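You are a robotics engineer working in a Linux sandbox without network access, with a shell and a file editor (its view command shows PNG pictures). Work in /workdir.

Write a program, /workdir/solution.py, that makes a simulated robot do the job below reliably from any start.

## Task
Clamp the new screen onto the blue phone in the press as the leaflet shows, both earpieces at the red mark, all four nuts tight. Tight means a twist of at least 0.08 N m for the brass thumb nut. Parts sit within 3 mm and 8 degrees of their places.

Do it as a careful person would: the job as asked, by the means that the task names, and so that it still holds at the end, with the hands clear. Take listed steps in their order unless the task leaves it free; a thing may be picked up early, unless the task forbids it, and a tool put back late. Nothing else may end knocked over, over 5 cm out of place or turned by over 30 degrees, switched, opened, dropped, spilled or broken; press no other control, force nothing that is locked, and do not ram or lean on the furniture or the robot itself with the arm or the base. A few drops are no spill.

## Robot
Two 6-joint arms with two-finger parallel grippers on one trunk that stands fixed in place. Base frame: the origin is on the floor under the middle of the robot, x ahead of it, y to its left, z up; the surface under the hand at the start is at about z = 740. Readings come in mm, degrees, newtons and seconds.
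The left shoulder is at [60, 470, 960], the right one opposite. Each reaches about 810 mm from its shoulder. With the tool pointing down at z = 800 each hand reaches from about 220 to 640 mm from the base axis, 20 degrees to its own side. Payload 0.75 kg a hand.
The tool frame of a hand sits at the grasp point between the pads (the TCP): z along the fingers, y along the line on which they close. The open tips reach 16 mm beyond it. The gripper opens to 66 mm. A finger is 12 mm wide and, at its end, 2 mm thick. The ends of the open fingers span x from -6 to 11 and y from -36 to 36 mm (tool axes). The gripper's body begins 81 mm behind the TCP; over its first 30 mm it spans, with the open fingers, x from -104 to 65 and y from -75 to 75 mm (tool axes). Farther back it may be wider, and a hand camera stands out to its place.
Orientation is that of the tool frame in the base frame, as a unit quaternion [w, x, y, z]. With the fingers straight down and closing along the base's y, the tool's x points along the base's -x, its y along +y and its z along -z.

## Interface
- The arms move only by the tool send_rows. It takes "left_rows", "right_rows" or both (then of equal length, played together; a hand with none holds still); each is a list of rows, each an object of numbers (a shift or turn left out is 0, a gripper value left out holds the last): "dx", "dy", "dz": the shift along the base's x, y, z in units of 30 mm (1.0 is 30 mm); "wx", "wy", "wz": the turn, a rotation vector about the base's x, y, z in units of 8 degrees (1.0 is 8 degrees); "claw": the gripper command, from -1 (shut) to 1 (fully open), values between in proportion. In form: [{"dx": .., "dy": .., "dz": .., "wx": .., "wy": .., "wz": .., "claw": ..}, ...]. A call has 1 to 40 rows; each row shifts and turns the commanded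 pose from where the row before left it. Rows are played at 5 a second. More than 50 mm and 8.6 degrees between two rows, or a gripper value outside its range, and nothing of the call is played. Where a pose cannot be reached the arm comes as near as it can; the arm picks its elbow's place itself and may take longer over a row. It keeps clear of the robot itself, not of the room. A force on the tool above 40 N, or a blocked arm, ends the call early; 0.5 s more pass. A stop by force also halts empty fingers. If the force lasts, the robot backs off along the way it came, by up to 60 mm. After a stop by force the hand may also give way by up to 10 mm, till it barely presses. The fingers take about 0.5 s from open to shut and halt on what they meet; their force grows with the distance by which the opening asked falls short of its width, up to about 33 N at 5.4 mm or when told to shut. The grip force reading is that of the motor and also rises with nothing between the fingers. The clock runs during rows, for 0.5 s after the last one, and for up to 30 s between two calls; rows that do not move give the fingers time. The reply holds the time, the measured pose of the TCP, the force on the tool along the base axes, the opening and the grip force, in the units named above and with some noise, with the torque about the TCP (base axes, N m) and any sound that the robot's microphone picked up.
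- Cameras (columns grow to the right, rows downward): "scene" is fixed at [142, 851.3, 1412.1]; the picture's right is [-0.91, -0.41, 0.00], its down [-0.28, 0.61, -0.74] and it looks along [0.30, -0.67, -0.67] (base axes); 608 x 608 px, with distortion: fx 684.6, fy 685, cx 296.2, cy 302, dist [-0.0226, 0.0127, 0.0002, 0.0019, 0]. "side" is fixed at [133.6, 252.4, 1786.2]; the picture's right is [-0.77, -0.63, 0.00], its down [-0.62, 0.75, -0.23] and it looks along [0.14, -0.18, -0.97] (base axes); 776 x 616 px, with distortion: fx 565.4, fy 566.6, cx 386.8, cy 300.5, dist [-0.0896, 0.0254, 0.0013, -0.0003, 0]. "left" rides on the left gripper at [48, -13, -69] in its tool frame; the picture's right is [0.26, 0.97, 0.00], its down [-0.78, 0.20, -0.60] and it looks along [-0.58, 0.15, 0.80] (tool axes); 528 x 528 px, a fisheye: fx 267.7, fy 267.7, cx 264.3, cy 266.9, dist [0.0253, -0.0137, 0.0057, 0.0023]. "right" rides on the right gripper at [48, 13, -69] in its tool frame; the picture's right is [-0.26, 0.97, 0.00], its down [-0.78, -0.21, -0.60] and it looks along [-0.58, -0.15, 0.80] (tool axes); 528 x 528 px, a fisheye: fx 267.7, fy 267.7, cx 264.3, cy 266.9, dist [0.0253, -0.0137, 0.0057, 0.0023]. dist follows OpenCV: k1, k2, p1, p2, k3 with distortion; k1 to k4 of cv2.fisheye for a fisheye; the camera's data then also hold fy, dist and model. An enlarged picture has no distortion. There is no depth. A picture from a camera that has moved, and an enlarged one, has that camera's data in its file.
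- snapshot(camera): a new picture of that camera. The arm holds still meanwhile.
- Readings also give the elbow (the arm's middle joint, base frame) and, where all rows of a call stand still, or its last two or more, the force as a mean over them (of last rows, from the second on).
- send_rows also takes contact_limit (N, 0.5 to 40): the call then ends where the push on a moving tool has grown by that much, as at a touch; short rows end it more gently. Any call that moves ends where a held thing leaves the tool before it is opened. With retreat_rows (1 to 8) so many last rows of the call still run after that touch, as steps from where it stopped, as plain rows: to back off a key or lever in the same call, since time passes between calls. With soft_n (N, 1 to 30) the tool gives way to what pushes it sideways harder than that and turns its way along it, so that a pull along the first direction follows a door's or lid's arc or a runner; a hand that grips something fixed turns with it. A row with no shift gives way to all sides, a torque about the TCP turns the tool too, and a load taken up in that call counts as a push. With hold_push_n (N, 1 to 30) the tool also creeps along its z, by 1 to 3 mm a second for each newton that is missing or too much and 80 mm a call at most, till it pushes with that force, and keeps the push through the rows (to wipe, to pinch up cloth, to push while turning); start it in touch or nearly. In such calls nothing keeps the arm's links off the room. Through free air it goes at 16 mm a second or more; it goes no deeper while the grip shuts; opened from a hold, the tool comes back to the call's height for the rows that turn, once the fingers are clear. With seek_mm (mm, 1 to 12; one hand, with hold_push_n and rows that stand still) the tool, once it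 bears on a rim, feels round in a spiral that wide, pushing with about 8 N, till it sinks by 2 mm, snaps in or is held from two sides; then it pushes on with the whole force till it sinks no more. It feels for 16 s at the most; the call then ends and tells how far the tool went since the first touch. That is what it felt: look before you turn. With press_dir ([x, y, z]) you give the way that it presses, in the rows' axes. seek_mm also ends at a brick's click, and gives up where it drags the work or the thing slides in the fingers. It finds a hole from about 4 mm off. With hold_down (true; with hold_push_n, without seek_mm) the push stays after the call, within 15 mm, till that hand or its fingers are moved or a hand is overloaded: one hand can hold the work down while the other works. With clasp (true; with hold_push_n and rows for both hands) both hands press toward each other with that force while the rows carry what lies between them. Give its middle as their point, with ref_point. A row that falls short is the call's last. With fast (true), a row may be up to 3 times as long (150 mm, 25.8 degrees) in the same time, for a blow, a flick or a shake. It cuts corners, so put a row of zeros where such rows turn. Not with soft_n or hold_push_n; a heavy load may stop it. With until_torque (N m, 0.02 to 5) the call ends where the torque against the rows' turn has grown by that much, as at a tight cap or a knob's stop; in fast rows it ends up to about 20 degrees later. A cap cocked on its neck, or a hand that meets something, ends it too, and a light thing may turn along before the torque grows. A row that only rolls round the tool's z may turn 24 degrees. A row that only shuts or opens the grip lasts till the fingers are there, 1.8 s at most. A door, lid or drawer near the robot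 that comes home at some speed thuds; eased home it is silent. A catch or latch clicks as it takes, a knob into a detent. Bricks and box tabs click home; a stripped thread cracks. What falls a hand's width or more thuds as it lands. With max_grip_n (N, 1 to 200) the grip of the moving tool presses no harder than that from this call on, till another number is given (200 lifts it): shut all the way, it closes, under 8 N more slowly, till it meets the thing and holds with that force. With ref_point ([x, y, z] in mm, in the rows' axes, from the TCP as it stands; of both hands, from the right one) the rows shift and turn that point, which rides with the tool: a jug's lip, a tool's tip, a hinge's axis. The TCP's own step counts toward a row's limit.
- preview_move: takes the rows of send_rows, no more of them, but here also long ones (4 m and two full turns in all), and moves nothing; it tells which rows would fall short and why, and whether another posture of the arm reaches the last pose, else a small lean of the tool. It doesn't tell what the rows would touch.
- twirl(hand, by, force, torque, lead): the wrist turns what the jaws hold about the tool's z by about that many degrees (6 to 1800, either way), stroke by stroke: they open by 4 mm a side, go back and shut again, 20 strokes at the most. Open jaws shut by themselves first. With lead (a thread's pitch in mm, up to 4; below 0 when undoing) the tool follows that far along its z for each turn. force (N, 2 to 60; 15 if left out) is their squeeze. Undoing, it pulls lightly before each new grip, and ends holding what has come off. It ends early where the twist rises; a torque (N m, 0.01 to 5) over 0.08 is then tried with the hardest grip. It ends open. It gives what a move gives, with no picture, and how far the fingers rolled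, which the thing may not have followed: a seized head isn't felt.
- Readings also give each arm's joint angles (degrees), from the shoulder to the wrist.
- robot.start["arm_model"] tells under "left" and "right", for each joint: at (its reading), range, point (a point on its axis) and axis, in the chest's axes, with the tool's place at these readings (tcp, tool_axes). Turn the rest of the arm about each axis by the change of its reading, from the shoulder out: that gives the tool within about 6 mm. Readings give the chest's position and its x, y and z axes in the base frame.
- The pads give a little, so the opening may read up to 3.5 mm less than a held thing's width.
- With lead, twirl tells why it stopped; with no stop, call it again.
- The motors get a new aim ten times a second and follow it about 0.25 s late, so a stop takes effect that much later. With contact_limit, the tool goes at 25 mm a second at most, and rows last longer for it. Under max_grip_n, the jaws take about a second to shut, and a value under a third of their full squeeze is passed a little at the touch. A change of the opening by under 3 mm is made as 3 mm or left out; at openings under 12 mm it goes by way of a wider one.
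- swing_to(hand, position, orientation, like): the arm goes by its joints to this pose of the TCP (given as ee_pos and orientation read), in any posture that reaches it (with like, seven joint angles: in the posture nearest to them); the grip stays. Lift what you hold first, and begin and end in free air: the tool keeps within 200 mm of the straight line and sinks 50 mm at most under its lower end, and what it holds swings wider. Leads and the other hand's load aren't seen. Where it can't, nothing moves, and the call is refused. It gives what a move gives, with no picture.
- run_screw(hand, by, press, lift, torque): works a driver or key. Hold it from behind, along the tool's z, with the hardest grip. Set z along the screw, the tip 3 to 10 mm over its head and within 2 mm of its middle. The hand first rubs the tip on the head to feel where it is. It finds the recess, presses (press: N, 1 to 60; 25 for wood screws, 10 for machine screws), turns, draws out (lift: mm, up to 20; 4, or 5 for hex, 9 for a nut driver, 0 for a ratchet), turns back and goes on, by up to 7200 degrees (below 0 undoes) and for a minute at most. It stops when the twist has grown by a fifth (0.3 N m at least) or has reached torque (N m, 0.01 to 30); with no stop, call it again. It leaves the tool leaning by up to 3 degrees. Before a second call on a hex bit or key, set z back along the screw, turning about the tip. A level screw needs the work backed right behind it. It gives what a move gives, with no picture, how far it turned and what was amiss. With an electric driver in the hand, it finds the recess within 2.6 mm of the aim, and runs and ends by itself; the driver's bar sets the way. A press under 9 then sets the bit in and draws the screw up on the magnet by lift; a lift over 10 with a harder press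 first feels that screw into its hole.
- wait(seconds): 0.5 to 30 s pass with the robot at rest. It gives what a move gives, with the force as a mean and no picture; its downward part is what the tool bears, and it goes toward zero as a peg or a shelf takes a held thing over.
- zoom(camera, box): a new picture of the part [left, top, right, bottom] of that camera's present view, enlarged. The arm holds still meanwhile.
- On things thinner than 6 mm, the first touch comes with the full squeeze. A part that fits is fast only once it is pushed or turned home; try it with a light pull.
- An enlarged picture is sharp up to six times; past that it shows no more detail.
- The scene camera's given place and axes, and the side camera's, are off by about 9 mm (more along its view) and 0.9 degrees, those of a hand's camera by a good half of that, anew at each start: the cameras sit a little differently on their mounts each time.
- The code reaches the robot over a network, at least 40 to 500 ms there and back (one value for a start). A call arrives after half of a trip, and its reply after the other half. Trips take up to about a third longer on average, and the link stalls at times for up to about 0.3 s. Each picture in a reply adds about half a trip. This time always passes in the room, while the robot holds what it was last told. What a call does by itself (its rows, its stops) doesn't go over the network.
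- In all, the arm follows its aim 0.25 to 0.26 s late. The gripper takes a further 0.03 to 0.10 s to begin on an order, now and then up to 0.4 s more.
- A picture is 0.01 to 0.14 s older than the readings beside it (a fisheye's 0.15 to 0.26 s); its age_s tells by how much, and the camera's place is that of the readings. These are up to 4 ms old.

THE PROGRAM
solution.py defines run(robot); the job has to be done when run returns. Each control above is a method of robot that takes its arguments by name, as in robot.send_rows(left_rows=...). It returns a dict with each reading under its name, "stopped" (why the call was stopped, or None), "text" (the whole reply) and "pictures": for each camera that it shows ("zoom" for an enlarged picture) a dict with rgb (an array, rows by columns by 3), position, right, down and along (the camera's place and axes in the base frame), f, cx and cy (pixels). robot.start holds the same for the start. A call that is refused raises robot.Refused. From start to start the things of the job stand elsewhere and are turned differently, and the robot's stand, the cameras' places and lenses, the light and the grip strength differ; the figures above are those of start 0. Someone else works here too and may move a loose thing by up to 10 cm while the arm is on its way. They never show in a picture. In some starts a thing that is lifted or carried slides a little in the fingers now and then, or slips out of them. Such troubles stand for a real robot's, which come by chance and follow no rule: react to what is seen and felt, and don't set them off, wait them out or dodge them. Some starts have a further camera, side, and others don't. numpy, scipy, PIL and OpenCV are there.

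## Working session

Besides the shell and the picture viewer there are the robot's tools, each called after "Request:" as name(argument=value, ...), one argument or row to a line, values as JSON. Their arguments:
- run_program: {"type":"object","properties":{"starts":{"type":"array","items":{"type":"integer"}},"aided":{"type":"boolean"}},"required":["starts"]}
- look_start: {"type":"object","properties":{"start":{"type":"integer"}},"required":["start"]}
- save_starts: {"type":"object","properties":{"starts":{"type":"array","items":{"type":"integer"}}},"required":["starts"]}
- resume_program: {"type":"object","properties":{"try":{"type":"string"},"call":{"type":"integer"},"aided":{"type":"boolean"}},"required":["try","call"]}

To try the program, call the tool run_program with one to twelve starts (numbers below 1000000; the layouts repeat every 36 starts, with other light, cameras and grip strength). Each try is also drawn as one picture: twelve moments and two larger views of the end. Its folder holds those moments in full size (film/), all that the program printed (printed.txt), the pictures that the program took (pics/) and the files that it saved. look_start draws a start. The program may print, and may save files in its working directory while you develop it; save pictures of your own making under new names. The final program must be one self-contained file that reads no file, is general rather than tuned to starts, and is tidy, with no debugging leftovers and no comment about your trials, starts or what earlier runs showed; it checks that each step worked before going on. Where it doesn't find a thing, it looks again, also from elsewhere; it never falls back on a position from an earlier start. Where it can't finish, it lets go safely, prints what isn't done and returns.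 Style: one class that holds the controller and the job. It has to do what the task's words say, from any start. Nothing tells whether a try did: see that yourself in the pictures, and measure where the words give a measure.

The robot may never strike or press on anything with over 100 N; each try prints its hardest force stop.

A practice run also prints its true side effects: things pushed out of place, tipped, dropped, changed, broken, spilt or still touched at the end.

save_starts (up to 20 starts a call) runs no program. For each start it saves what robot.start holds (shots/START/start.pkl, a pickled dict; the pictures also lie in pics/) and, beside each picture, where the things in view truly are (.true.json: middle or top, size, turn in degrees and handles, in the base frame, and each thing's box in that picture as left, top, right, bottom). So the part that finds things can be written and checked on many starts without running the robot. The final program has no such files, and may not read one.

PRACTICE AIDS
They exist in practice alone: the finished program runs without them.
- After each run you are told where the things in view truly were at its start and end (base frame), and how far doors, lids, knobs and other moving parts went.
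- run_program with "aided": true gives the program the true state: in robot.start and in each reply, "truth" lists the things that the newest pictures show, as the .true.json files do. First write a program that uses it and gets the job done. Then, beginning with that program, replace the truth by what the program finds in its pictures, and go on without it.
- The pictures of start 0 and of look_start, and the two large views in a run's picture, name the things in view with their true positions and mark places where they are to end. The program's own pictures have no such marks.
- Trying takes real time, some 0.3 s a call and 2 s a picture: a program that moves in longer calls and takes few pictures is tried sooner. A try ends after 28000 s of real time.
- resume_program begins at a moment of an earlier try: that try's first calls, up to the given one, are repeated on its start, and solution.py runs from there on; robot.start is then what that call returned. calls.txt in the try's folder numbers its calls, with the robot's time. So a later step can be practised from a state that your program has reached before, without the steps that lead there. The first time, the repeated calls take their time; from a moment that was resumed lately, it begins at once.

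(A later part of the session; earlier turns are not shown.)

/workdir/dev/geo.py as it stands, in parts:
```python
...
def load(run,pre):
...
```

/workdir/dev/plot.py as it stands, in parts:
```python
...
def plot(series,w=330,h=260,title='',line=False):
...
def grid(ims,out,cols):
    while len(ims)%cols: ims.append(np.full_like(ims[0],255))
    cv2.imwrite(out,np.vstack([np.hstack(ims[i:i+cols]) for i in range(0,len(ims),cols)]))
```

View /tmp/a.png

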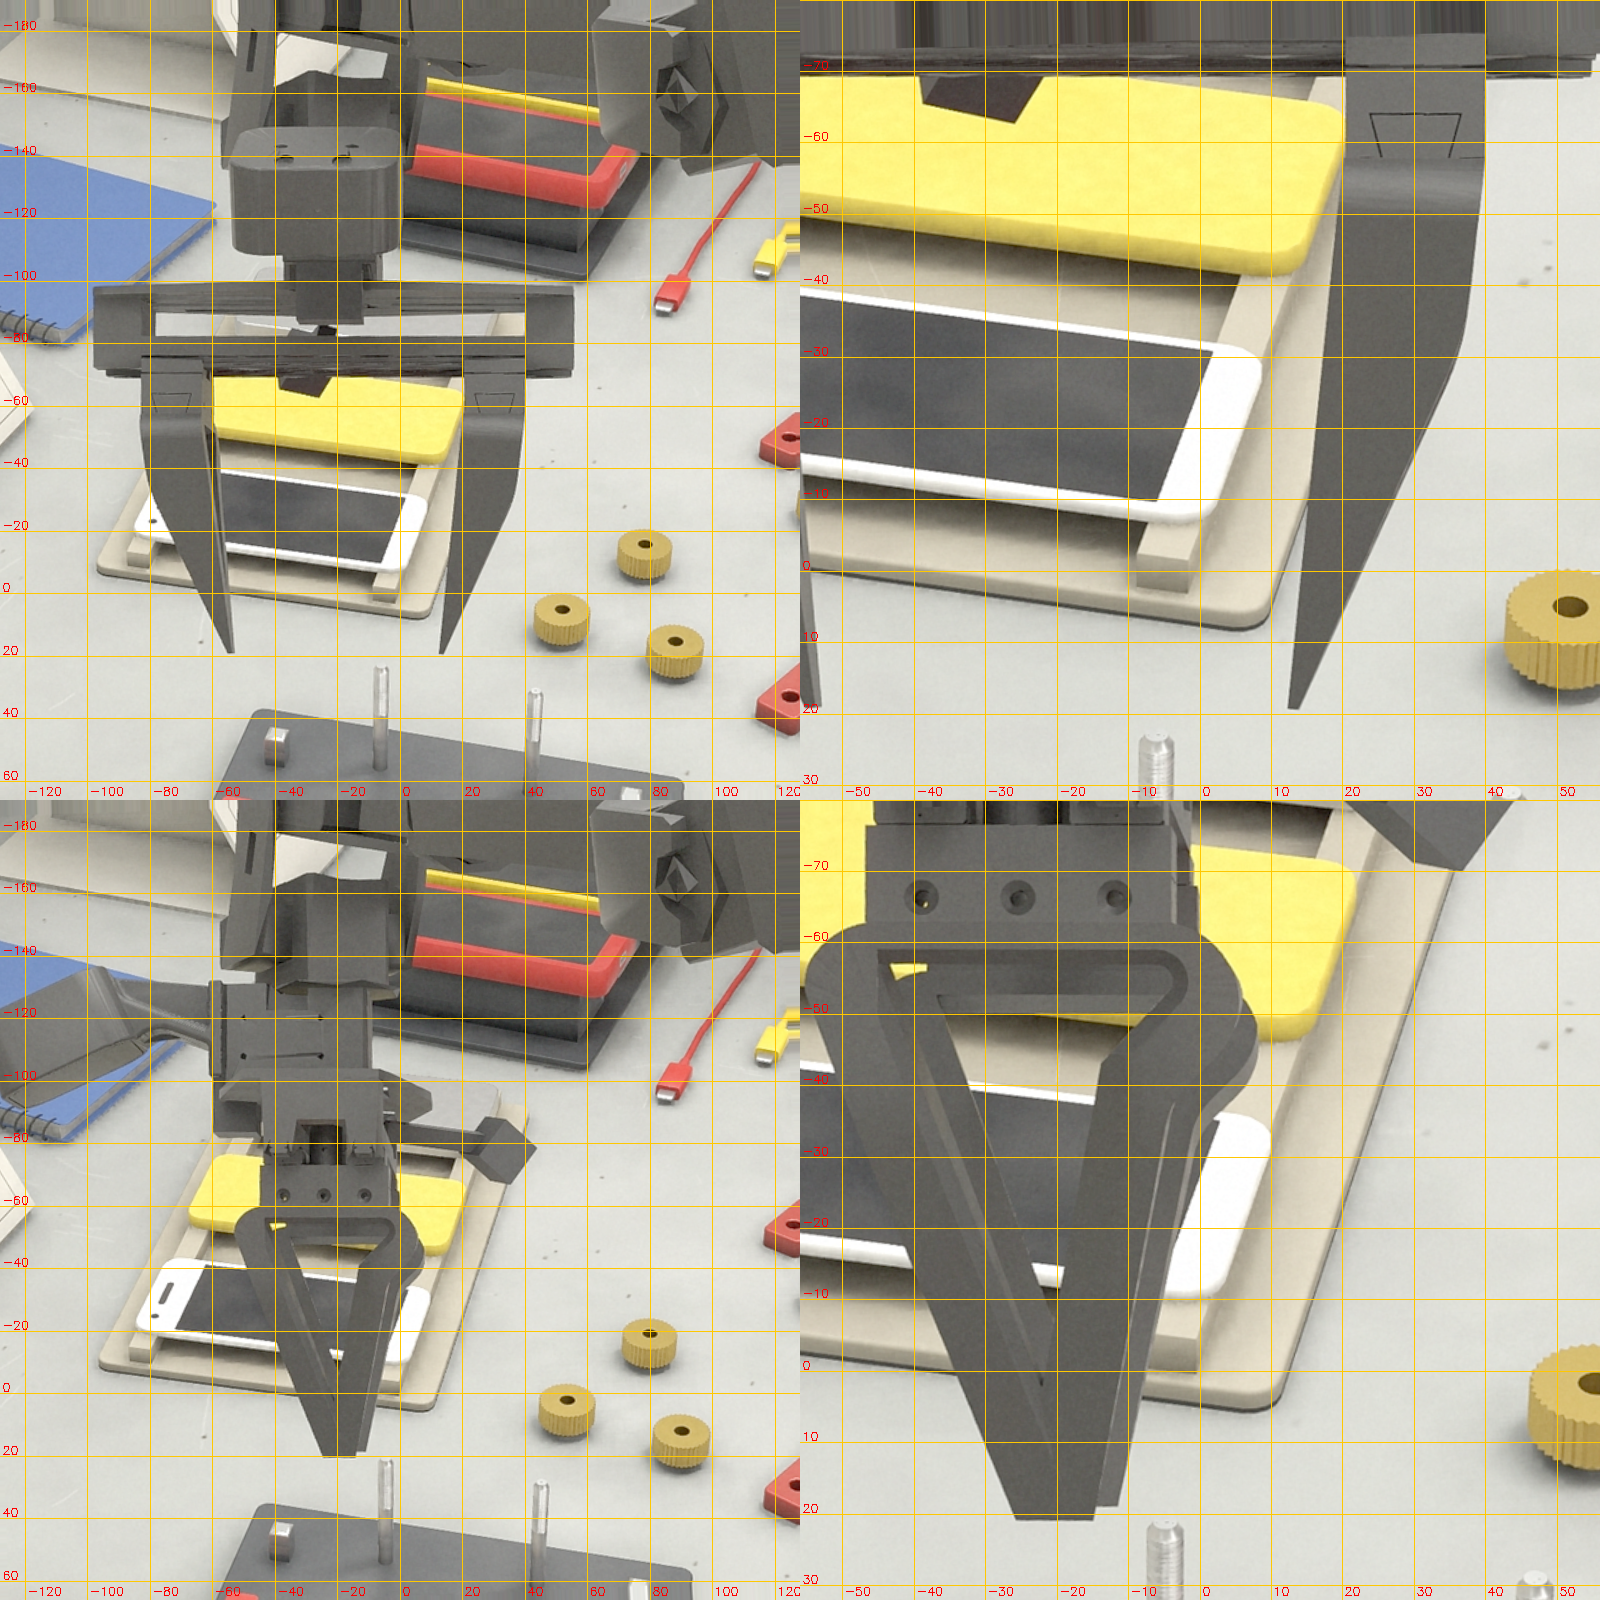

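```bash
mkdir -p /workdir/src; cd /workdir/src; cat > a_head.py <<'E'
"""Clamp a new screen onto a phone in a screen press, with two arms and their hand cameras.

Lengths are in mm and angles in degrees; poses are 4 x 4 matrices in the base frame unless
said otherwise. A part's frame lies in the middle of its underside, the press's in the middle
of its top face, with x toward the red mark.
"""
from itertools import product
from types import SimpleNamespace as Record

import cv2
import numpy as np
from scipy.optimize import least_squares
from scipy.spatial import ConvexHull
from scipy.spatial.transform import Rotation


class Trouble(Exception):
    """A step has not worked."""


# ---------------------------------------------------------------------- rigid motions

def turn(x=0.0, y=0.0, z=0.0):
    """The pose that turns by this rotation vector."""
    pose = np.eye(4)
    pose[:3, :3] = cv2.Rodrigues(np.radians([x, y, z]))[0]
    return pose


def shift(x=0.0, y=0.0, z=0.0):
    pose = np.eye(4)
    pose[:3, 3] = x, y, z
    return pose


def inv(pose):
    back = np.eye(4)
    back[:3, :3] = pose[:3, :3].T
    back[:3, 3] = -pose[:3, :3].T @ pose[:3, 3]
    return back


def carry(pose, points):
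    return np.asarray(points, float) @ pose[:3, :3].T + pose[:3, 3]


def twist(pose):
    """Shift and rotation vector of a pose."""
    return np.r_[pose[:3, 3], Rotation.from_matrix(pose[:3, :3]).as_rotvec(degrees=True)]


def untwist(vector):
    return shift(*vector[:3]) @ turn(*vector[3:])


def gap(start, end):
    """Shift and turn along the base axes that take one pose to another."""
    return np.r_[end[:3, 3] - start[:3, 3], twist(end @ inv(start))[3:]]


def unit(vector):
    return vector / np.maximum(np.linalg.norm(vector, axis=-1, keepdims=True), 1e-9)


def heading(pose):
    return np.degrees(np.arctan2(pose[1, 0], pose[0, 0]))


def tilt(pose):
    return np.degrees(np.arccos(np.clip(pose[2, 2], -1, 1)))


def level(x, y, z, yaw=0.0):
    return shift(x, y, z) @ turn(z=yaw)


def apart(a, b):
    """Distance between two poses, seen from above."""
    return np.hypot(*(a[:2, 3] - b[:2, 3]))


def wrap(angle, period=360):
    return (angle + period / 2) % period - period / 2


# ---------------------------------------------------------------------- shapes

BRIGHT = np.array([1.0, 1, 1]) / 3
DARK = -BRIGHT
STEEL = BRIGHT.copy()
RED = np.array([1.0, -1, 0])
GREEN = np.array([-0.5, 1, -0.5])
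BLUE = np.array([-1.0, 0, 1])
WARM = -BLUE
YELLOW = np.array([0.5, 0.5, -1])
SILVER = 0.6 * BRIGHT + BLUE


def rect(hx, hy, radius=0.0, at=(0, 0)):
    if not radius:
        return np.array([(hx, hy), (-hx, hy), (-hx, -hy), (hx, -hy)], float) + at
    arc = np.radians(np.linspace(0, 90, 6))
    return np.vstack([corner + radius * np.c_[np.cos(arc + k * np.pi / 2), np.sin(arc + k * np.pi / 2)]
                      for k, corner in enumerate(rect(hx - radius, hy - radius))]) + at


def box(x0, x1, y0, y1):
    return rect((x1 - x0) / 2, (y1 - y0) / 2, at=((x0 + x1) / 2, (y0 + y1) / 2))


def disc(radius, at=(0, 0), count=20):
    arc = np.arange(count) * 2 * np.pi / count
    return radius * np.c_[np.cos(arc), np.sin(arc)] + at


def layers(*rings):
    return np.vstack([np.c_[ring, np.full(len(ring), z)] for ring, z in rings])


def prism(ring, bottom, top):
    return layers((ring, bottom), (ring, top))


def solid(points, tint=None, weight=1.0, floor=-1e9, step=2.0, opaque=True):
    """A convex body. Its tint is how it stands out in a picture; its outline counts above floor."""
    hull = ConvexHull(points)
    edges = [(*np.delete(face, k), f, g) for f, face in enumerate(hull.simplices)
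             for k, g in enumerate(hull.neighbors[f]) if f < g]
    return Record(points=points, middle=points.mean(0), faces=hull.equations, edges=np.array(edges),
                  planes=np.unique(hull.equations.round(6), axis=0),
                  tint=tint, weight=weight, floor=floor, step=step, opaque=opaque)


def mark(ring, z, tint, weight=1.0, step=2.0):
    """A patch of colour or the mouth of a hole."""
    return solid(prism(ring, z, z + 0.02), tint, weight, step=step, opaque=False)


def silhouette(body, eye):
    """Points on a body's outline as seen from eye, with the directions along it and out of it."""
    front = body.faces[:, :3] @ eye + body.faces[:, 3] > 0
    edges = body.edges[front[body.edges[:, 2]] != front[body.edges[:, 3]]]
    a, b = body.points[edges[:, 0]], body.points[edges[:, 1]]
    ends = np.cumsum(np.linalg.norm(b - a, axis=1))
    run = np.arange(body.step / 2, ends[-1] if len(ends) else 0, body.step)
    k = np.searchsorted(ends, run)
    along = unit(b - a)[k]
    points = b[k] - along * (ends[k] - run)[:, None]
    out = unit(np.cross(along, points - eye))
    out *= np.sign(((points - body.middle) * out).sum(1))[:, None]
    keep = points[:, 2] > body.floor
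    return points[keep], along[keep], out[keep]


def pierced(body, eye, points, reach=1.0):
    """Which sight lines from eye to the points meet the body."""
    start = body.planes[:, :3] @ eye + body.planes[:, 3]
    rate = (points - eye) @ body.planes[:, :3].T
    share = -start / np.where(np.abs(rate) < 1e-9, 1e-9, rate)
    enter = np.where(rate < 0, share, 0).max(1)
    leave = np.where(rate >= 0, share, reach).min(1)
    return enter < np.minimum(leave, reach)


def outline(shape, pose, others=()):
    """The visible outline of a shape at a pose in the camera's frame, among other shapes."""
    eye = inv(pose)[:3, 3]
    parts = [(k, *silhouette(body, eye)) for k, body in enumerate(shape) if body.tint is not None]
    owner = np.concatenate([np.full(len(part[1]), part[0]) for part in parts])
    points, along, out = (np.vstack([part[i] for part in parts]) for i in (1, 2, 3))
    hidden = np.zeros(len(points), bool)
    for k, body in enumerate(shape):
        if body.opaque:
            hit = pierced(body, eye, points + 0.05 * out, 0.998)
            alike = np.array([other.tint is body.tint for other in shape])[owner] & (owner != k)
            for side in (0.05, 1.0) if alike.any() else ():
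                hit |= alike & pierced(body, eye, points + side * out, 9.0)
            hidden |= hit & (owner != k)
    for other, where in others:
        across = inv(where) @ pose
        for body, side in product(other, (-1.0, 1.5)):
            if body.opaque:
                hidden |= pierced(body, carry(across, eye), carry(across, points + side * out), 0.995)
    owner = owner[~hidden]
    tints = np.array([np.zeros(3) if body.tint is None else body.tint for body in shape])
    return Record(points=points[~hidden], along=along[~hidden], out=out[~hidden], owner=owner,
                  tint=tints[owner], weight=np.array([body.weight for body in shape])[owner])


# ---------------------------------------------------------------------- pictures

def project(pic, points):
    """Pixels of points in the camera's frame, for a fisheye picture or an enlarged one."""
    x, y, z = np.moveaxis(points, -1, 0)
    if pic.get('model') == 'fisheye':
        radius = np.hypot(x, y)
        angle = np.arctan2(radius, z)
        gain = angle * np.polyval(np.r_[pic['dist'][::-1], 1], angle * angle) / np.maximum(radius, 1e-9)
    else:
        gain = 1 / np.maximum(z, 1e-3)
    return np.stack([pic['cx'] + pic['f'] * gain * x, pic['cy'] + pic.get('fy', pic['f']) * gain * y], -1) - 0.5


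def in_picture(pic, pixels, margin=4):
    rows, columns = pic['rgb'].shape[:2]
    inside = ((pixels > margin) & (pixels < [columns - 1 - margin, rows - 1 - margin])).all(-1)
    if pic.get('model') == 'fisheye':
        inside &= np.hypot(pixels[..., 0] - pic['cx'], pixels[..., 1] - pic['cy']) < 1.1 * pic['f'] - margin
    return inside


def sample(image, pixels):
    pixels = np.clip(pixels, -9, 9999).astype(np.float32)
    return cv2.remap(image, pixels[..., 0], pixels[..., 1], cv2.INTER_LINEAR, borderMode=cv2.BORDER_REPLICATE)


def balance(pic, cast):
    """Add the picture's image in which the table is about 1 in every colour."""
    image = cv2.GaussianBlur(pic['rgb'].astype(np.float32), (0, 0), 0.7) / np.float32(cast)
    pic['image'] = image / max(np.percentile(image[::4, ::4].mean(2), 75), 60)
    return pic


def find_edges(pic, rim, pose, span):
    """For each point of an outline, the nearest edge of the right tint within span."""
    def pixels(points):
        return project(pic, carry(pose, points))

    centre = pixels(rim.points)
    slope = np.stack([pixels(rim.points + 0.01 * axis) - centre for axis in np.eye(3)], -1) / 0.01
    tangent = unit(np.einsum('nij,nj->ni', slope, rim.along))
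    normal = tangent[:, ::-1] * [1, -1]
    lever = np.einsum('ni,nij->nj', normal, slope)
    scale = (lever * rim.out).sum(1)
    normal, lever, scale = normal * np.sign(scale)[:, None], lever * np.sign(scale)[:, None], np.abs(scale)
    reach = np.clip(span * scale, 2.0, 45.0)[:, None]
    run = np.arange(-np.ceil(reach.max()) - 2, np.ceil(reach.max()) + 2.1, 0.5)
    line = centre[:, None] + normal[:, None] * run[:, None]
    profile = sum(np.einsum('nsc,nc->ns', sample(pic['image'], line + side * tangent[:, None]), rim.tint)
                  for side in (-1, 0, 1)) / 3
    fall = np.zeros_like(profile)
    fall[:, 2:-2] = profile[:, :-4] - profile[:, 4:]
    peak = (fall >= np.roll(fall, 1, 1)) & (fall > np.roll(fall, -1, 1)) & in_picture(pic, line)
    merit = fall * peak * (1 - 0.7 * (run / reach) ** 2) * (np.abs(run) <= reach)
    n, k = np.arange(len(merit)), np.clip(merit.argmax(1), 3, len(run) - 4)
    before, top, after = fall[n, k - 1], fall[n, k], fall[n, k + 1]
    miss = run[k] + 0.25 * np.clip((before - after) / np.minimum(before - 2 * top + after, -1e-6), -1, 1)
    seen = in_picture(pic, centre)
    strength = np.clip((merit[n, k] - 0.02) / 0.08, 0, 1) * seen
    return miss, np.c_[lever, np.radians(np.cross(rim.points, lever))], scale, strength, seen


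def fit(pics, shape, guess, spread, others=(), spans=(3, 2, 1.2, 0.8, 0.6)):
    """Fit a shape's outline to pictures from one place; poses are in the camera's frame.

    spread is how far the guess may be off, along and about the shape's axes.
    """
    prior = np.diag(1 / np.square(spread, dtype=float))
    pose = guess
    for span in spans:
        rim = outline(shape, pose, others)
        if len(rim.points) < 8:
            return Record(pose=guess, info=prior, hits=0.0, share=0.0)
        miss, rows, scale, strength, seen = map(
            np.concatenate, zip(*(find_edges(pic, rim, pose, span) for pic in pics)))
        base = strength * np.tile(rim.weight, len(pics)) / (0.25 + (0.25 * scale) ** 2)
        away, step = twist(inv(guess) @ pose), np.zeros(6)
        for width in (1.0, 0.7, 0.5, 0.35, 0.35):
            weight = base / (1 + ((miss - rows @ step) / np.maximum(width * span * scale, 0.5)) ** 2) ** 2
            info = (rows.T * weight) @ rows + prior
            step = np.linalg.solve(info, (rows.T * weight) @ miss - prior @ away)
        pose = pose @ untwist(step)
    hits = (strength * (np.abs(miss - rows @ step) < np.maximum(0.9, 0.5 * scale))).sum()
    return Record(pose=pose, info=info, hits=hits / len(pics), share=hits / max(seen.sum(), 1))


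# ---------------------------------------------------------------------- the robot

SIDE = {'left': -1, 'right': 1}
SHOULDER = {'left': np.array([60, 470, 960.0]), 'right': np.array([60, -470, 960.0])}
MOUNT = {'left': shift(47.8, -12.7, -69.05) @ turn(-31.12, -23.97, 72.44),
         'right': shift(47.8, 12.7, -69.05) @ turn(-25.67, -33.37, 100.83)}
UPPER_ARM, FOREARM, HAND = np.array([59.55, 0, 300]), 300.0, 199.8
LOWEST = np.array([-120, -60, 27, -120, 12, -171.0])
HIGHEST = np.array([120, 67, 170, 120, 122, 171.0])
FRICTION = np.array([0.24, 0.7, 0.4, 0.22, 0.2, 0.25])
JERK = np.array([0.08, 0.13, 0.18, 0.11, 0.15, 0.12])
DOWN = turn(y=180)
TIP = 16.0
WIDEST = 66.0


def chain(side, joints):
    """The tool's pose at these joint angles, and its rates of shift and turn for each joint."""
    sign, shoulder = SIDE[side], SHOULDER[side]
    waist = turn(z=sign * joints[0])[:3, :3]
    upper = waist @ turn(y=joints[1])[:3, :3]
    fore = upper @ turn(y=joints[2])[:3, :3]
    rolled = fore @ turn(z=sign * joints[3])[:3, :3]
    pose = np.eye(4)
    pose[:3, :3] = rolled @ (turn(y=joints[4]) @ turn(z=sign * joints[5]))[:3, :3]
    elbow = shoulder + upper @ UPPER_ARM
    wrist = elbow + FOREARM * fore[:, 2]
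    pose[:3, 3] = wrist + HAND * pose[:3, 2]
    axes = np.array([sign * waist[:, 2], waist[:, 1], waist[:, 1], sign * fore[:, 2], rolled[:, 1],
                     sign * pose[:3, 2]])
    levers = pose[:3, 3] - [shoulder, shoulder, elbow, wrist, wrist, wrist]
    return pose, np.vstack([np.radians(np.cross(axes, levers)).T, axes.T])


def joints_for(side, pose):
    """Joint angles for a pose of the tool; an elbow angle of 0 says that it is out of reach."""
    wrist = pose[:3, 3] - HAND * pose[:3, 2] - SHOULDER[side]
    upper, span = np.linalg.norm(UPPER_ARM), np.linalg.norm(wrist)
    if span > upper + FOREARM - 0.01:
        return np.zeros(6)
    crank = np.arctan2(UPPER_ARM[0], UPPER_ARM[2])
    waist, shoulder, elbow = np.degrees([
        np.arctan2(wrist[1], wrist[0]),
        np.arccos(wrist[2] / span) - np.arccos((upper ** 2 + span ** 2 - FOREARM ** 2) / (2 * upper * span)) - crank,
        np.pi - np.arccos((upper ** 2 + FOREARM ** 2 - span ** 2) / (2 * upper * FOREARM)) + crank])
    rest = inv(turn(z=waist) @ turn(y=shoulder + elbow)) @ pose
    swivel, pitch, roll = np.degrees([np.arctan2(rest[1, 2], rest[0, 2]), np.arccos(np.clip(rest[2, 2], -1, 1)),
                                      np.arctan2(rest[2, 1], -rest[2, 0])])
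    return np.array([SIDE[side] * waist, shoulder, elbow, SIDE[side] * swivel, pitch, SIDE[side] * roll])


def pointing(direction, yaw=0.0):
    """The tool's orientation when it leans from straight down, turned by yaw, to this direction."""
    axis = np.cross([0, 0, -1], unit(direction))
    return turn(*unit(axis) * np.degrees(np.arccos(-unit(direction)[2]))) @ turn(z=yaw) @ DOWN


def finger_layers(opening, sign):
    """The lower and the upper part of a finger, as their cross sections in the tool's frame."""
    rings = [(box(x0, x1, inner + opening / 2, outer + opening / 2) * [1, sign], z) for x0, x1, inner, outer, z in
             ((-2, 8.5, 0, 2, TIP), (-22.5, 18, 3, 25, -36), (-29, 31, 4, 28, -48), (-31, 31, 5, 29, -64))]
    return rings[:2], rings[1:]


def finger_shape(opening):
    return [solid(layers(*rings)) for sign in (-1, 1) for rings in finger_layers(opening, sign)]


def hand_points(opening):
    """Points all over the lower side of the fingers, the gripper's body and the camera."""
    points = []
    for sign in (-1, 1):
        lower, upper = finger_layers(opening, sign)
        for (a, za), (b, zb) in zip(lower + upper[1:], lower[1:] + upper[1:]):
            for share in np.linspace(0, 1, int((za - zb) / 3) + 2):
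                ring, part = a + share * (b - a), np.linspace(0, 1, 10, endpoint=False)[:, None, None]
                ring = (ring + part * (np.roll(ring, 1, 0) - ring)).reshape(-1, 2)
                points.append(layers((ring, za + share * (zb - za))))
    for x0, x1, width, z in ((-37, 37, 76, -73), (37, 68, 25, -66), (-104, -37, 28, -90)):
        points.append(layers((np.array(list(product(np.linspace(x0, x1, 12), np.linspace(-width, width, 21)))), z)))
    return np.vstack(points)


# ---------------------------------------------------------------------- the job's things

TABLE = 740.0
PRESS_TOP = TABLE + 12
RAIL_TOP = TABLE + 12.5
CORNERS = [(1, -1), (1, 1), (-1, -1), (-1, 1)]
PEG, PEG_TOP = np.array([70, 37.5]), 14.0
POST, POST_TOP = np.array([30, 44.0]), 52.0
FLAT = rect(61.5, 29, 8.3)


def flat(thickness, tint, *marks):
    return [solid(prism(FLAT, 0, thickness), tint, floor=thickness - 0.5), *marks]


def kind(name, shape, height, width, symmetry, rest=TABLE):
    """A sort of thing: width is what the jaws span, symmetry the turn that leaves it the same."""
    return Record(name=name, shape=shape, height=height, width=width, symmetry=symmetry, rest=rest)


PRESS = kind('press', [
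    solid(layers((rect(87, 67, 4), 0), (rect(88, 68, 5), -1), (rect(88, 68, 5), -12)), DARK, floor=-2, step=3),
    mark(rect(6, 12, 2, (78, 0)), 0.2, RED),
    *(solid(layers((rect(3, 3, at=PEG * c), PEG_TOP), (rect(4, 4, at=PEG * c), PEG_TOP - 1)), STEEL, 0.5, step=1)
      for c in CORNERS),
    *(solid(layers((disc(2, POST * c), POST_TOP), (disc(3, POST * c), POST_TOP - 1), (disc(3, POST * c), 0)),
            STEEL, 0.5, floor=32, step=1) for c in CORNERS)], 0, 0, 360, PRESS_TOP)
STOP = kind('corner stop', [
    *(solid(prism(ring, 0, 24), WARM, floor=5, step=1) for ring in (rect(8, 8), box(0, 22, -1, 8), box(-1, 8, 0, 22))),
    mark(rect(4.25, 4.25), 24, BLUE, 0.5, step=1)], 24, 30, 360)
BAR = kind('clamp bar', [
    solid(prism(rect(56, 10, 3), 0, 10), RED, floor=3),
    *(mark(disc(3.75, (end, 0)), 10, -RED, step=1) for end in (-44, 44))], 10, 20, 180)
NUT = kind('thumb nut', [
    solid(prism(disc(11.7, count=36), 0, 14), YELLOW, floor=4, step=1),
    mark(disc(3.3), 14, DARK, step=0.7)], 14, 23.5, 0)
GREEN_PAD = kind('green pad', flat(3, GREEN), 3, 58, 180, RAIL_TOP)
PHONE = kind('phone', flat(8, BLUE, mark(box(8, 18, -21, 21), 7.6, RED, 0.2)), 8, 58, 360, RAIL_TOP)
BEZEL = kind('bezel', flat(2, BRIGHT, mark(rect(52, 24, 2), 2, DARK, 0.3)), 2, 58, 180, RAIL_TOP)
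SCREEN = kind('screen', flat(3, BRIGHT, mark(box(-50.7, 43, -26, 26), 3, DARK, 0.5),
                             mark(rect(1.7, 9, 1.5, (54, 0)), 3, DARK, 0.5, step=1)), 3, 58, 360, RAIL_TOP)
YELLOW_PAD = kind('yellow pad', flat(6, YELLOW), 6, 58, 180, RAIL_TOP)
PLATE = kind('pressure plate', [solid(layers((rect(60.8, 28.3, 7.6), 10), (FLAT, 9.3), (FLAT, 0)), SILVER, floor=9)],
             10, 58, 180, RAIL_TOP)
FLATS = [GREEN_PAD, PHONE, BEZEL, SCREEN, YELLOW_PAD, PLATE]


E
cat > b_control.py <<'E'
class ScreenJob:
    """Controls the two arms and does the job."""

    def __init__(self, robot):
        self.robot = robot
        self.now = robot.start
        self.hands = [Record(side=side, aim=None, offsets=np.zeros(6), mount=MOUNT[side], slack=np.zeros(6),
                             cast=None, held=None, hold=None) for side in SIDE]
        self.things = []
        self.press = None
        self.sightings = []

    # ------------------------------------------------------------------ moving

    def joints(self, hand):
        """The true joint angles, from the readings of the joints and of the tool."""
        coarse = np.array(self.now[hand.side + '_joint angles'])[[0, 1, 3, 4, 5, 6]]
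        read = shift(*self.now[hand.side + '_ee_pos'])
        read[:3, :3] = Rotation.from_quat(np.roll(self.now[hand.side + '_orientation'], -1)).as_matrix()
        pose, rates = chain(hand.side, coarse)
        finer = np.linalg.lstsq(np.vstack([rates, 1.2 * np.eye(6)]), np.r_[gap(pose, read), np.zeros(6)], rcond=None)
        return coarse + finer[0] + hand.offsets

    def tool(self, hand):
        return chain(hand.side, self.joints(hand))[0]

    def opening(self, hand):
        return self.now[hand.side + '_width']

    def reaches(self, hand, pose, spare=0.0):
        joints = joints_for(hand.side, pose) - hand.offsets
        return bool((joints > LOWEST + spare).all() and (joints < HIGHEST - spare / 4).all())

    @staticmethod
    def sag(joints):
        """How far the aims of shoulder and elbow must lie from the joints to carry the arm."""
        upper, fore = np.sin(np.radians([joints[1] + 11, joints[1] + joints[2]]))
        return np.array([0, -0.62 * (upper + fore), -0.55 * fore, 0, 0, 0])

    def sync(self, hand):
        """Give the arm a known aim where it stands, in free air."""
        joints = self.joints(hand) - hand.offsets
        hand.aim = joints + self.sag(joints)
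        pose = chain(hand.side, hand.aim)[0]
        self.now = self.robot.swing_to(
            hand=hand.side, position=pose[:3, 3].tolist(), like=np.insert(hand.aim, 2, 0).tolist(),
            orientation=np.roll(Rotation.from_matrix(pose[:3, :3]).as_quat(), 1).tolist())

    def play(self, hand, rows, **options):
        for first in range(0, len(rows), 40):
            self.now = self.robot.send_rows(**{hand.side + '_rows': rows[first:first + 40]}, **options)
            if self.now['stopped']:
                hand.aim = self.joints(hand) - hand.offsets
                raise Trouble(f"the {hand.side} arm was stopped: {self.now['stopped']}")

    def rows_to(self, hand, aim, speed):
        """Rows that take the wrist straight to a new aim."""
        start, end = chain(hand.side, hand.aim)[0], chain(hand.side, aim)[0]
        swing = np.degrees(np.arccos(min(1, start[:3, 2] @ end[:3, 2])))
        count = 1 + int(max(np.linalg.norm(end[:3, 3] - start[:3, 3]) / speed, swing / 8))
        while True:
            poses = [start]
            for share in np.arange(1, count) / count:
                axis = unit(start[:3, 2] + share * (end[:3, 2] - start[:3, 2]))
                wrist = (1 - share) * carry(start, [0, 0, -HAND]) + share * carry(end, [0, 0, -HAND])
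                joints = joints_for(hand.side, shift(*wrist + HAND * axis) @ pointing(axis))
                joints[5] = hand.aim[5] + share * (aim[5] - hand.aim[5])
                poses.append(chain(hand.side, joints)[0])
            steps = np.array([gap(a, b) for a, b in zip(poses, poses[1:] + [end])])
            excess = max(np.linalg.norm(steps[:, :3], axis=1).max() / 48, np.linalg.norm(steps[:, 3:], axis=1).max() / 8.4)
            if excess <= 1:
                break
            count = max(count + 1, int(count * excess))
        hand.aim = aim
        return [dict(zip(('dx', 'dy', 'dz', 'wx', 'wy', 'wz'), (step / [30, 30, 30, 8, 8, 8]).tolist()))
                for step in steps]

    def drive(self, hand, waypoints, speed, free=True, still=0):
        """Move through joint angles, aiming beyond them by what sag and friction take away.

        A joint that is not free keeps its aim, so that friction holds it where it is.
        """
        rows, last = [], self.joints(hand)
        for joints in waypoints:
            way = np.clip((joints - last) / 0.03, -1, 1)
            lead = self.sag(joints) + FRICTION * way
            rows += self.rows_to(hand, np.where(free, joints - hand.offsets + lead + hand.slack, hand.aim), speed)
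            last = joints
        self.play(hand, rows + [{}] * still)
        slack = np.clip(hand.aim + hand.offsets - self.joints(hand) - lead, -0.8, 0.8)
        hand.slack += np.where(free, 0.7 * (slack - hand.slack), 0)

    def go(self, hand, *poses, speed=25, still=0):
        if not all(self.reaches(hand, pose, -4) for pose in poses):
            raise Trouble(f'the {hand.side} arm does not reach')
        self.drive(hand, [joints_for(hand.side, pose) for pose in poses], speed, still=still)

    def nudge(self, hand, goal, point, limits):
        """One correction toward a goal for the frame point on the tool, by the joints that suit it best."""
        joints = self.joints(hand)
        pose, rates = chain(hand.side, joints)
        rates[:3] += np.cross(rates[3:].T, pose[:3, :3] @ point[:3, 3]).T
        rates, miss = rates / limits[:, None], gap(pose @ point, goal) / limits
        best = None
        for free in map(np.array, list(product((False, True), repeat=6))[1:]):
            step = np.zeros(6)
            step[free] = np.linalg.lstsq(np.vstack([rates[:, free], 0.3 * np.eye(free.sum())]),
                                         np.r_[miss, np.zeros(free.sum())], rcond=None)[0]
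            cost = np.sum((miss - rates @ step) ** 2) + np.sum((rates * JERK * free) ** 2)
            if best is None or cost < best[0]:
                best = cost, step, free
        self.drive(hand, [joints + best[1]], 10, best[2])

    def settle(self, hand, goal, point=np.eye(4), across=1.0, up=1.0, yaw=0.8, lean=1.0, tries=10):
        """Correct until the frame point on the tool is within these limits of goal; tell whether it is."""
        limits = np.array([across, across, up, lean, lean, yaw])
        for left in range(tries, -1, -1):
            if np.abs(gap(self.tool(hand) @ point, goal) / limits).max() < 1:
                return True
            if left:
                self.nudge(hand, goal, point, limits)
        return False

    def travel(self, hand, pose, still=0):
        """Go up, across above everything on the table, and down to a pose."""
        def raised(low):
            return shift(z=max(0, height - low[2, 3])) @ low

        here = self.tool(hand)
        height = PRESS_TOP + POST_TOP + TIP + 22
        if hand.held:
            height += 15 + 60 * np.sin(np.radians(max(tilt(here @ DOWN), tilt(pose @ DOWN))))
        route = [self.within_reach(hand, raised(here)), self.within_reach(hand, raised(pose)), pose]
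        self.go(hand, *route, speed=25 if hand.held else 40, still=still)

    def within_reach(self, hand, pose):
        """The pose, leaned away from the shoulder about the TCP as far as the arm needs."""
        out = unit((pose[:3, 3] - SHOULDER[hand.side]) * [1, 1, 0])
        for lean in range(0, 61, 2):
            leaned = pose.copy()
            leaned[:3, :3] = turn(*lean * np.cross(out, [0, 0, 1]))[:3, :3] @ pose[:3, :3]
            if self.reaches(hand, leaned):
                return leaned
        return pose

    def park(self, hand):
        self.travel(hand, shift(300, -360 * SIDE[hand.side], 960) @ DOWN)

    def set_jaws(self, hand, opening):
        self.play(hand, [{'claw': min(1.0, 2 * opening / WIDEST - 1)}] * 2)

    def shut_jaws(self, hand, force):
        self.play(hand, [{'claw': -1.0}] * 3, max_grip_n=force)

E
cat > /workdir/dev/build.py <<'E'
import glob
src=''.join(open(f).read() for f in sorted(glob.glob('/workdir/src/[a-z]_*.py')))
open('/workdir/dev/job.py','w').write(src)
E
cd /workdir; python3 dev/build.py; cat > solution.py <<'E'
import sys,pickle,time; sys.path.insert(0,'/workdir/dev')
from job import *
np.set_printoptions(precision=2,suppress=True,linewidth=220)
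def run(robot):
    j=ScreenJob(robot);rng=np.random.default_rng(0);log=[]
    d0=j.drive
    def drive(hand,w,speed,free=True,still=0):
        q0=j.joints(hand);a0=hand.aim.copy();d0(hand,w,speed,free,still);log.append((hand.side,q0,a0,w[-1],free,hand.aim.copy(),j.joints(hand),hand.slack.copy()))
    j.drive=drive
    for h in j.hands: j.sync(h);j.park(h)
    for h in j.hands:
        s=-SIDE[h.side]
        for k in range(8):
            P=level(rng.uniform(330,400),s*rng.uniform(0,250),900,rng.uniform(-40,40))@DOWN;pt=shift(0,0,16)
            j.travel(h,shift(z=25)@P);j.go(h,P);n=len(log);e0=gap(j.tool(h),P)
            ok=j.settle(h,P@pt,pt,0.4,0.7,0.25,0.8,tries=20);print(h.side,'first',e0,ok,len(log)-n,gap(j.tool(h)@pt,P@pt))
            out=[]
            for dz in (2,4,7,11,16):
                G=shift(z=-dz)@P@pt;j.nudge(h,G,pt,np.array([.4,.4,1,1,1,.3]));out.append(gap(j.tool(h)@pt,G)[[0,1,2,5]])
            print('    ',*out)
        j.park(h)
    pickle.dump(log,open('log.pkl','wb'))
E
```

```text
(no output)
```

Request:
run_program(
  starts=[10],
  aided=true,
)

```text
start 10: the program ran to its end; ended at 406 s after 415 calls; force stops 0; side effects: none; picture: runs/009_start10/film.png
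truly, at the start (base frame, mm): screen press middle [419.0, 52.0, 772.0], turned -88.0 degrees; orange corner stop middle [289.0, 162.0, 752.0], turned 157.0 degrees; orange corner stop middle [376.0, 216.0, 752.0], turned -177.0 degrees; orange corner stop middle [270.0, 41.0, 752.0], turned -91.0 degrees; orange corner stop middle [383.0, 357.0, 752.0], turned -140.0 degrees; green rubber pad middle [511.0, 357.0, 754.0], turned -92.0 degrees; open blue phone middle [508.0, 271.0, 757.0], turned -92.0 degrees; white screen bezel middle [504.0, 185.0, 754.0], turned -92.0 degrees; new phone screen middle [520.0, -105.0, 754.0], turned -87.0 degrees; yellow rubber pad middle [525.0, -191.0, 756.0], turned -87.0 degrees; pressure plate middle [530.0, -277.0, 758.0], turned -87.0 degrees; red clamp bar middle [263.0, -114.0, 745.0], turned -93.0 degrees; red clamp bar middle [364.0, -326.0, 745.0], turned 11.0 degrees; brass thumb nut middle [280.0, -16.0, 747.0], turned -24.0 degrees; brass thumb nut middle [330.0, -60.0, 747.0], turned -145.0 degrees; brass thumb nut middle [328.0, -147.0, 747.0], turned 61.0 degrees
truly, at the end (base frame, mm): screen press middle [419.0, 52.0, 772.0], turned -88.0 degrees; orange corner stop middle [289.0, 162.0, 752.0], turned 157.0 degrees; orange corner stop middle [376.0, 216.0, 752.0], turned -177.0 degrees; orange corner stop middle [270.0, 41.0, 752.0], turned -91.0 degrees; orange corner stop middle [383.0, 357.0, 752.0], turned -140.0 degrees; green rubber pad middle [511.0, 357.0, 754.0], turned -92.0 degrees; open blue phone middle [508.0, 271.0, 757.0], turned -92.0 degrees; white screen bezel middle [504.0, 185.0, 754.0], turned -92.0 degrees; new phone screen middle [520.0, -105.0, 754.0], turned -87.0 degrees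; yellow rubber pad middle [525.0, -191.0, 756.0], turned -87.0 degrees; pressure plate middle [530.0, -277.0, 758.0], turned -87.0 degrees; red clamp bar middle [263.0, -114.0, 745.0], turned -93.0 degrees; red clamp bar middle [364.0, -326.0, 745.0], turned 11.0 degrees; brass thumb nut middle [280.0, -16.0, 747.0], turned -24.0 degrees; brass thumb nut middle [330.0, -60.0, 747.0], turned -145.0 degrees; brass thumb nut middle [328.0, -147.0, 747.0], turned 61.0 degrees
5  0.14] False 20 [ 0.47 -0.79 -3.41  0.09  0.42 -0.25]
     [ 0.92 -1.22 -5.51 -0.1 ] [ 0.92 -1.12 -7.6  -0.09] [-1.23  1.45  0.89  0.02] [-1.44  1.56 -2.99  0.06] [-1.32  1.57 -7.51  0.04]
left first [-1.81  0.67  0.59 -0.08  0.29  0.16] False 20 [ 0.84 -0.58  5.7  -0.93 -0.24 -0.01]
     [ 1.04 -0.14  3.7  -0.02] [0.02 0.76 1.7  0.08] [ 0.14  0.61 -1.2   0.07] [ 0.14  0.61 -5.2   0.07] [-1.86  2.41  1.19 -0.  ]
left first [-0.51 -0.43 -1.01  0.02  0.11 -0.24] False 20 [ 1.59 -1.33 -3.19  0.05  0.38 -0.03]
     [ 1.59 -1.43 -5.19 -0.03] [ 1.59 -1.52 -7.28 -0.03] [-1.02  0.79 -0.8   0.19] [-0.57  0.45 -3.89  0.18] [-0.73 -0.31 -7.71  0.1 ]
right first [-2.53 -0.92  2.31  0.19  0.19 -0.22] False 20 [ 0.96  1.24 -0.71  0.23  0.4  -0.08]
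     [ 1.06  1.25 -2.8  -0.03] [ 1.16  1.25 -4.8  -0.03] [ 1.26  1.25 -7.9  -0.09] [-1.21 -3.58 -3.4   0.03] [-0.52 -2.17 -3.8  -0.04]
right first [ 2.05  0.02 -2.71 -0.09 -0.06  0.07] False 20 [ 1.82  0.45 -4.2  -0.59  0.1  -0.04]
     [ 1.82  0.55 -6.2   0.03] [-0.07 -0.75  0.31  0.05] [-0.49 -1.06 -2.4   0.05] [-0.49 -1.06 -6.3   0.05] [-3.2  -3.16 -1.21 -0.01]
right first [-1.01 -1.33 -0.79 -0.32 -0.19  0.34] False 20 [ 0.55  1.12  4.8   0.16 -0.6   0.32]
     [ 1.1   0.92  2.6  -0.1 ] [0.01 0.81 0.4  0.04] [ 0.56  0.38 -2.79  0.13] [ 0.55  0.46 -6.9   0.08] [-2.18 -1.88 -0.99  0.11]
right first [-0.09  0.26 -1.5  -0.12  0.14 -0.13] False 20 [ 1.03  1.12 -0.51 -0.13 -0.11 -0.11]
     [ 1.14  1.13 -2.6  -0.12] [ 1.14  1.12 -4.7   0.41] [ 1.04  1.02 -7.79 -0.01] [-1.43 -2.05 -1.7  -0.33] [-1.07 -1.59 -5.71 -0.29]
right first [ 2.89  0.94  0.19 -0.15 -0.01 -0.14] True 13 [ 0.08  0.15 -0.01 -0.69  0.51 -0.19]
     [ 0.19  0.57 -0.5   0.19] [-0.66  0.35 -2.41  0.17] [ 0.33 -0.29 -5.21 -0.11] [-1.63 -1.73 -0.41 -0.23] [-1.4  -1.4  -2.81 -0.23]
right first [-1.16 -0.38 -0.7  -0.42 -0.05  0.08] False 20 [ 1.41  0.29  3.71  0.28 -0.64 -0.03]
     [ 1.43  0.18  1.71 -0.01] [ 0.73  0.78 -0.29  0.11] [-0.65 -0.61 -3.09  0.01] [-0.64 -0.51 -7.    0.01] [-3.04 -2.57  0.6  -0.  ]
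right first [-1.2  -1.38  1.59 -0.13 -0.12 -0.08] False 20 [ 0.04  0.75 -1.4  -0.25 -0.14  0.03]
     [ 0.04  0.75 -3.5   0.03] [ 0.04  0.86 -5.59  0.04] [ 0.03  0.83 -8.7   0.1 ] [-3.7  -3.52 -3.6   0.1 ] [-3.03 -2.19 -4.49  0.02]
right first [ 0.72  1.22  3.1   0.17  0.01 -0.37] False 20 [ 0.96 -0.16 -3.31 -0.26  0.22 -0.02]
     [ 1.28 -0.26 -5.51 -0.02] [ 1.18 -0.26 -7.61 -0.02] [-1.1  -2.   -3.1  -0.03] [-1.1  -1.89 -6.81 -0.02] [-1.7  -3.34 -0.81  0.07]
```

```bash
cd /workdir; ls src; cat > /tmp/c1.py <<'E'
import sys,pickle; sys.path.insert(0,'/workdir/dev')
from job import *
from plot import *
np.set_printoptions(precision=2,suppress=True,linewidth=220)
L=pickle.load(open(sys.argv[1],'rb'));ims=[];ims2=[];ims3=[]
for j in range(6):
    R=[]
    for side,q0,a0,w,free,a1,q1,sl in L:
        fr=np.broadcast_to(free,6)
        if np.abs(w-q0).max()<4: R.append((fr[j],w[j]-q0[j],q1[j]-q0[j],(a1-ScreenJob.sag(w)-q0)[j],(a1-ScreenJob.sag(w)-q1)[j],side=='left'))
    R=np.array(R,float);m=R[:,0]>0
    print(j,'free n',m.sum(),'err sd',(R[m,2]-R[m,1]).std(),'held sd',R[~m,2].std())
    ims.append(plot([(R[m,1],R[m,2])],title=f'want/got {j}',w=300,h=300))
    l=R[:,5]>0
    ims2.append(plot([(R[m&l,3],R[m&l,2]),(R[m&~l,3],R[m&~l,2])],title=f'lead before/got {j}',w=300,h=300))
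    ims3.append(plot([(R[m&l,2],R[m&l,4]),(R[m&~l,2],R[m&~l,4])],title=f'got/lag after {j}',w=300,h=300))
grid(ims+ims2+ims3,'/tmp/a.png',6)
E
python3 /tmp/c1.py runs/009_start10/log.pkl
```

```text
a_head.py
b_control.py
0 free n 109 err sd 0.10917118550592321 held sd 0.03820458653007867
1 free n 69 err sd 0.21015987252732593 held sd 0.061486344763879715
2 free n 2 err sd 0.33060802955928636 held sd 0.06403344973439472
3 free n 2 err sd 0.05036274232615603 held sd 0.09895563411630016
4 free n 31 err sd 0.26253191965257655 held sd 0.1411169171481155
5 free n 287 err sd 0.17403514983777202 held sd 0.12131984242405705
```

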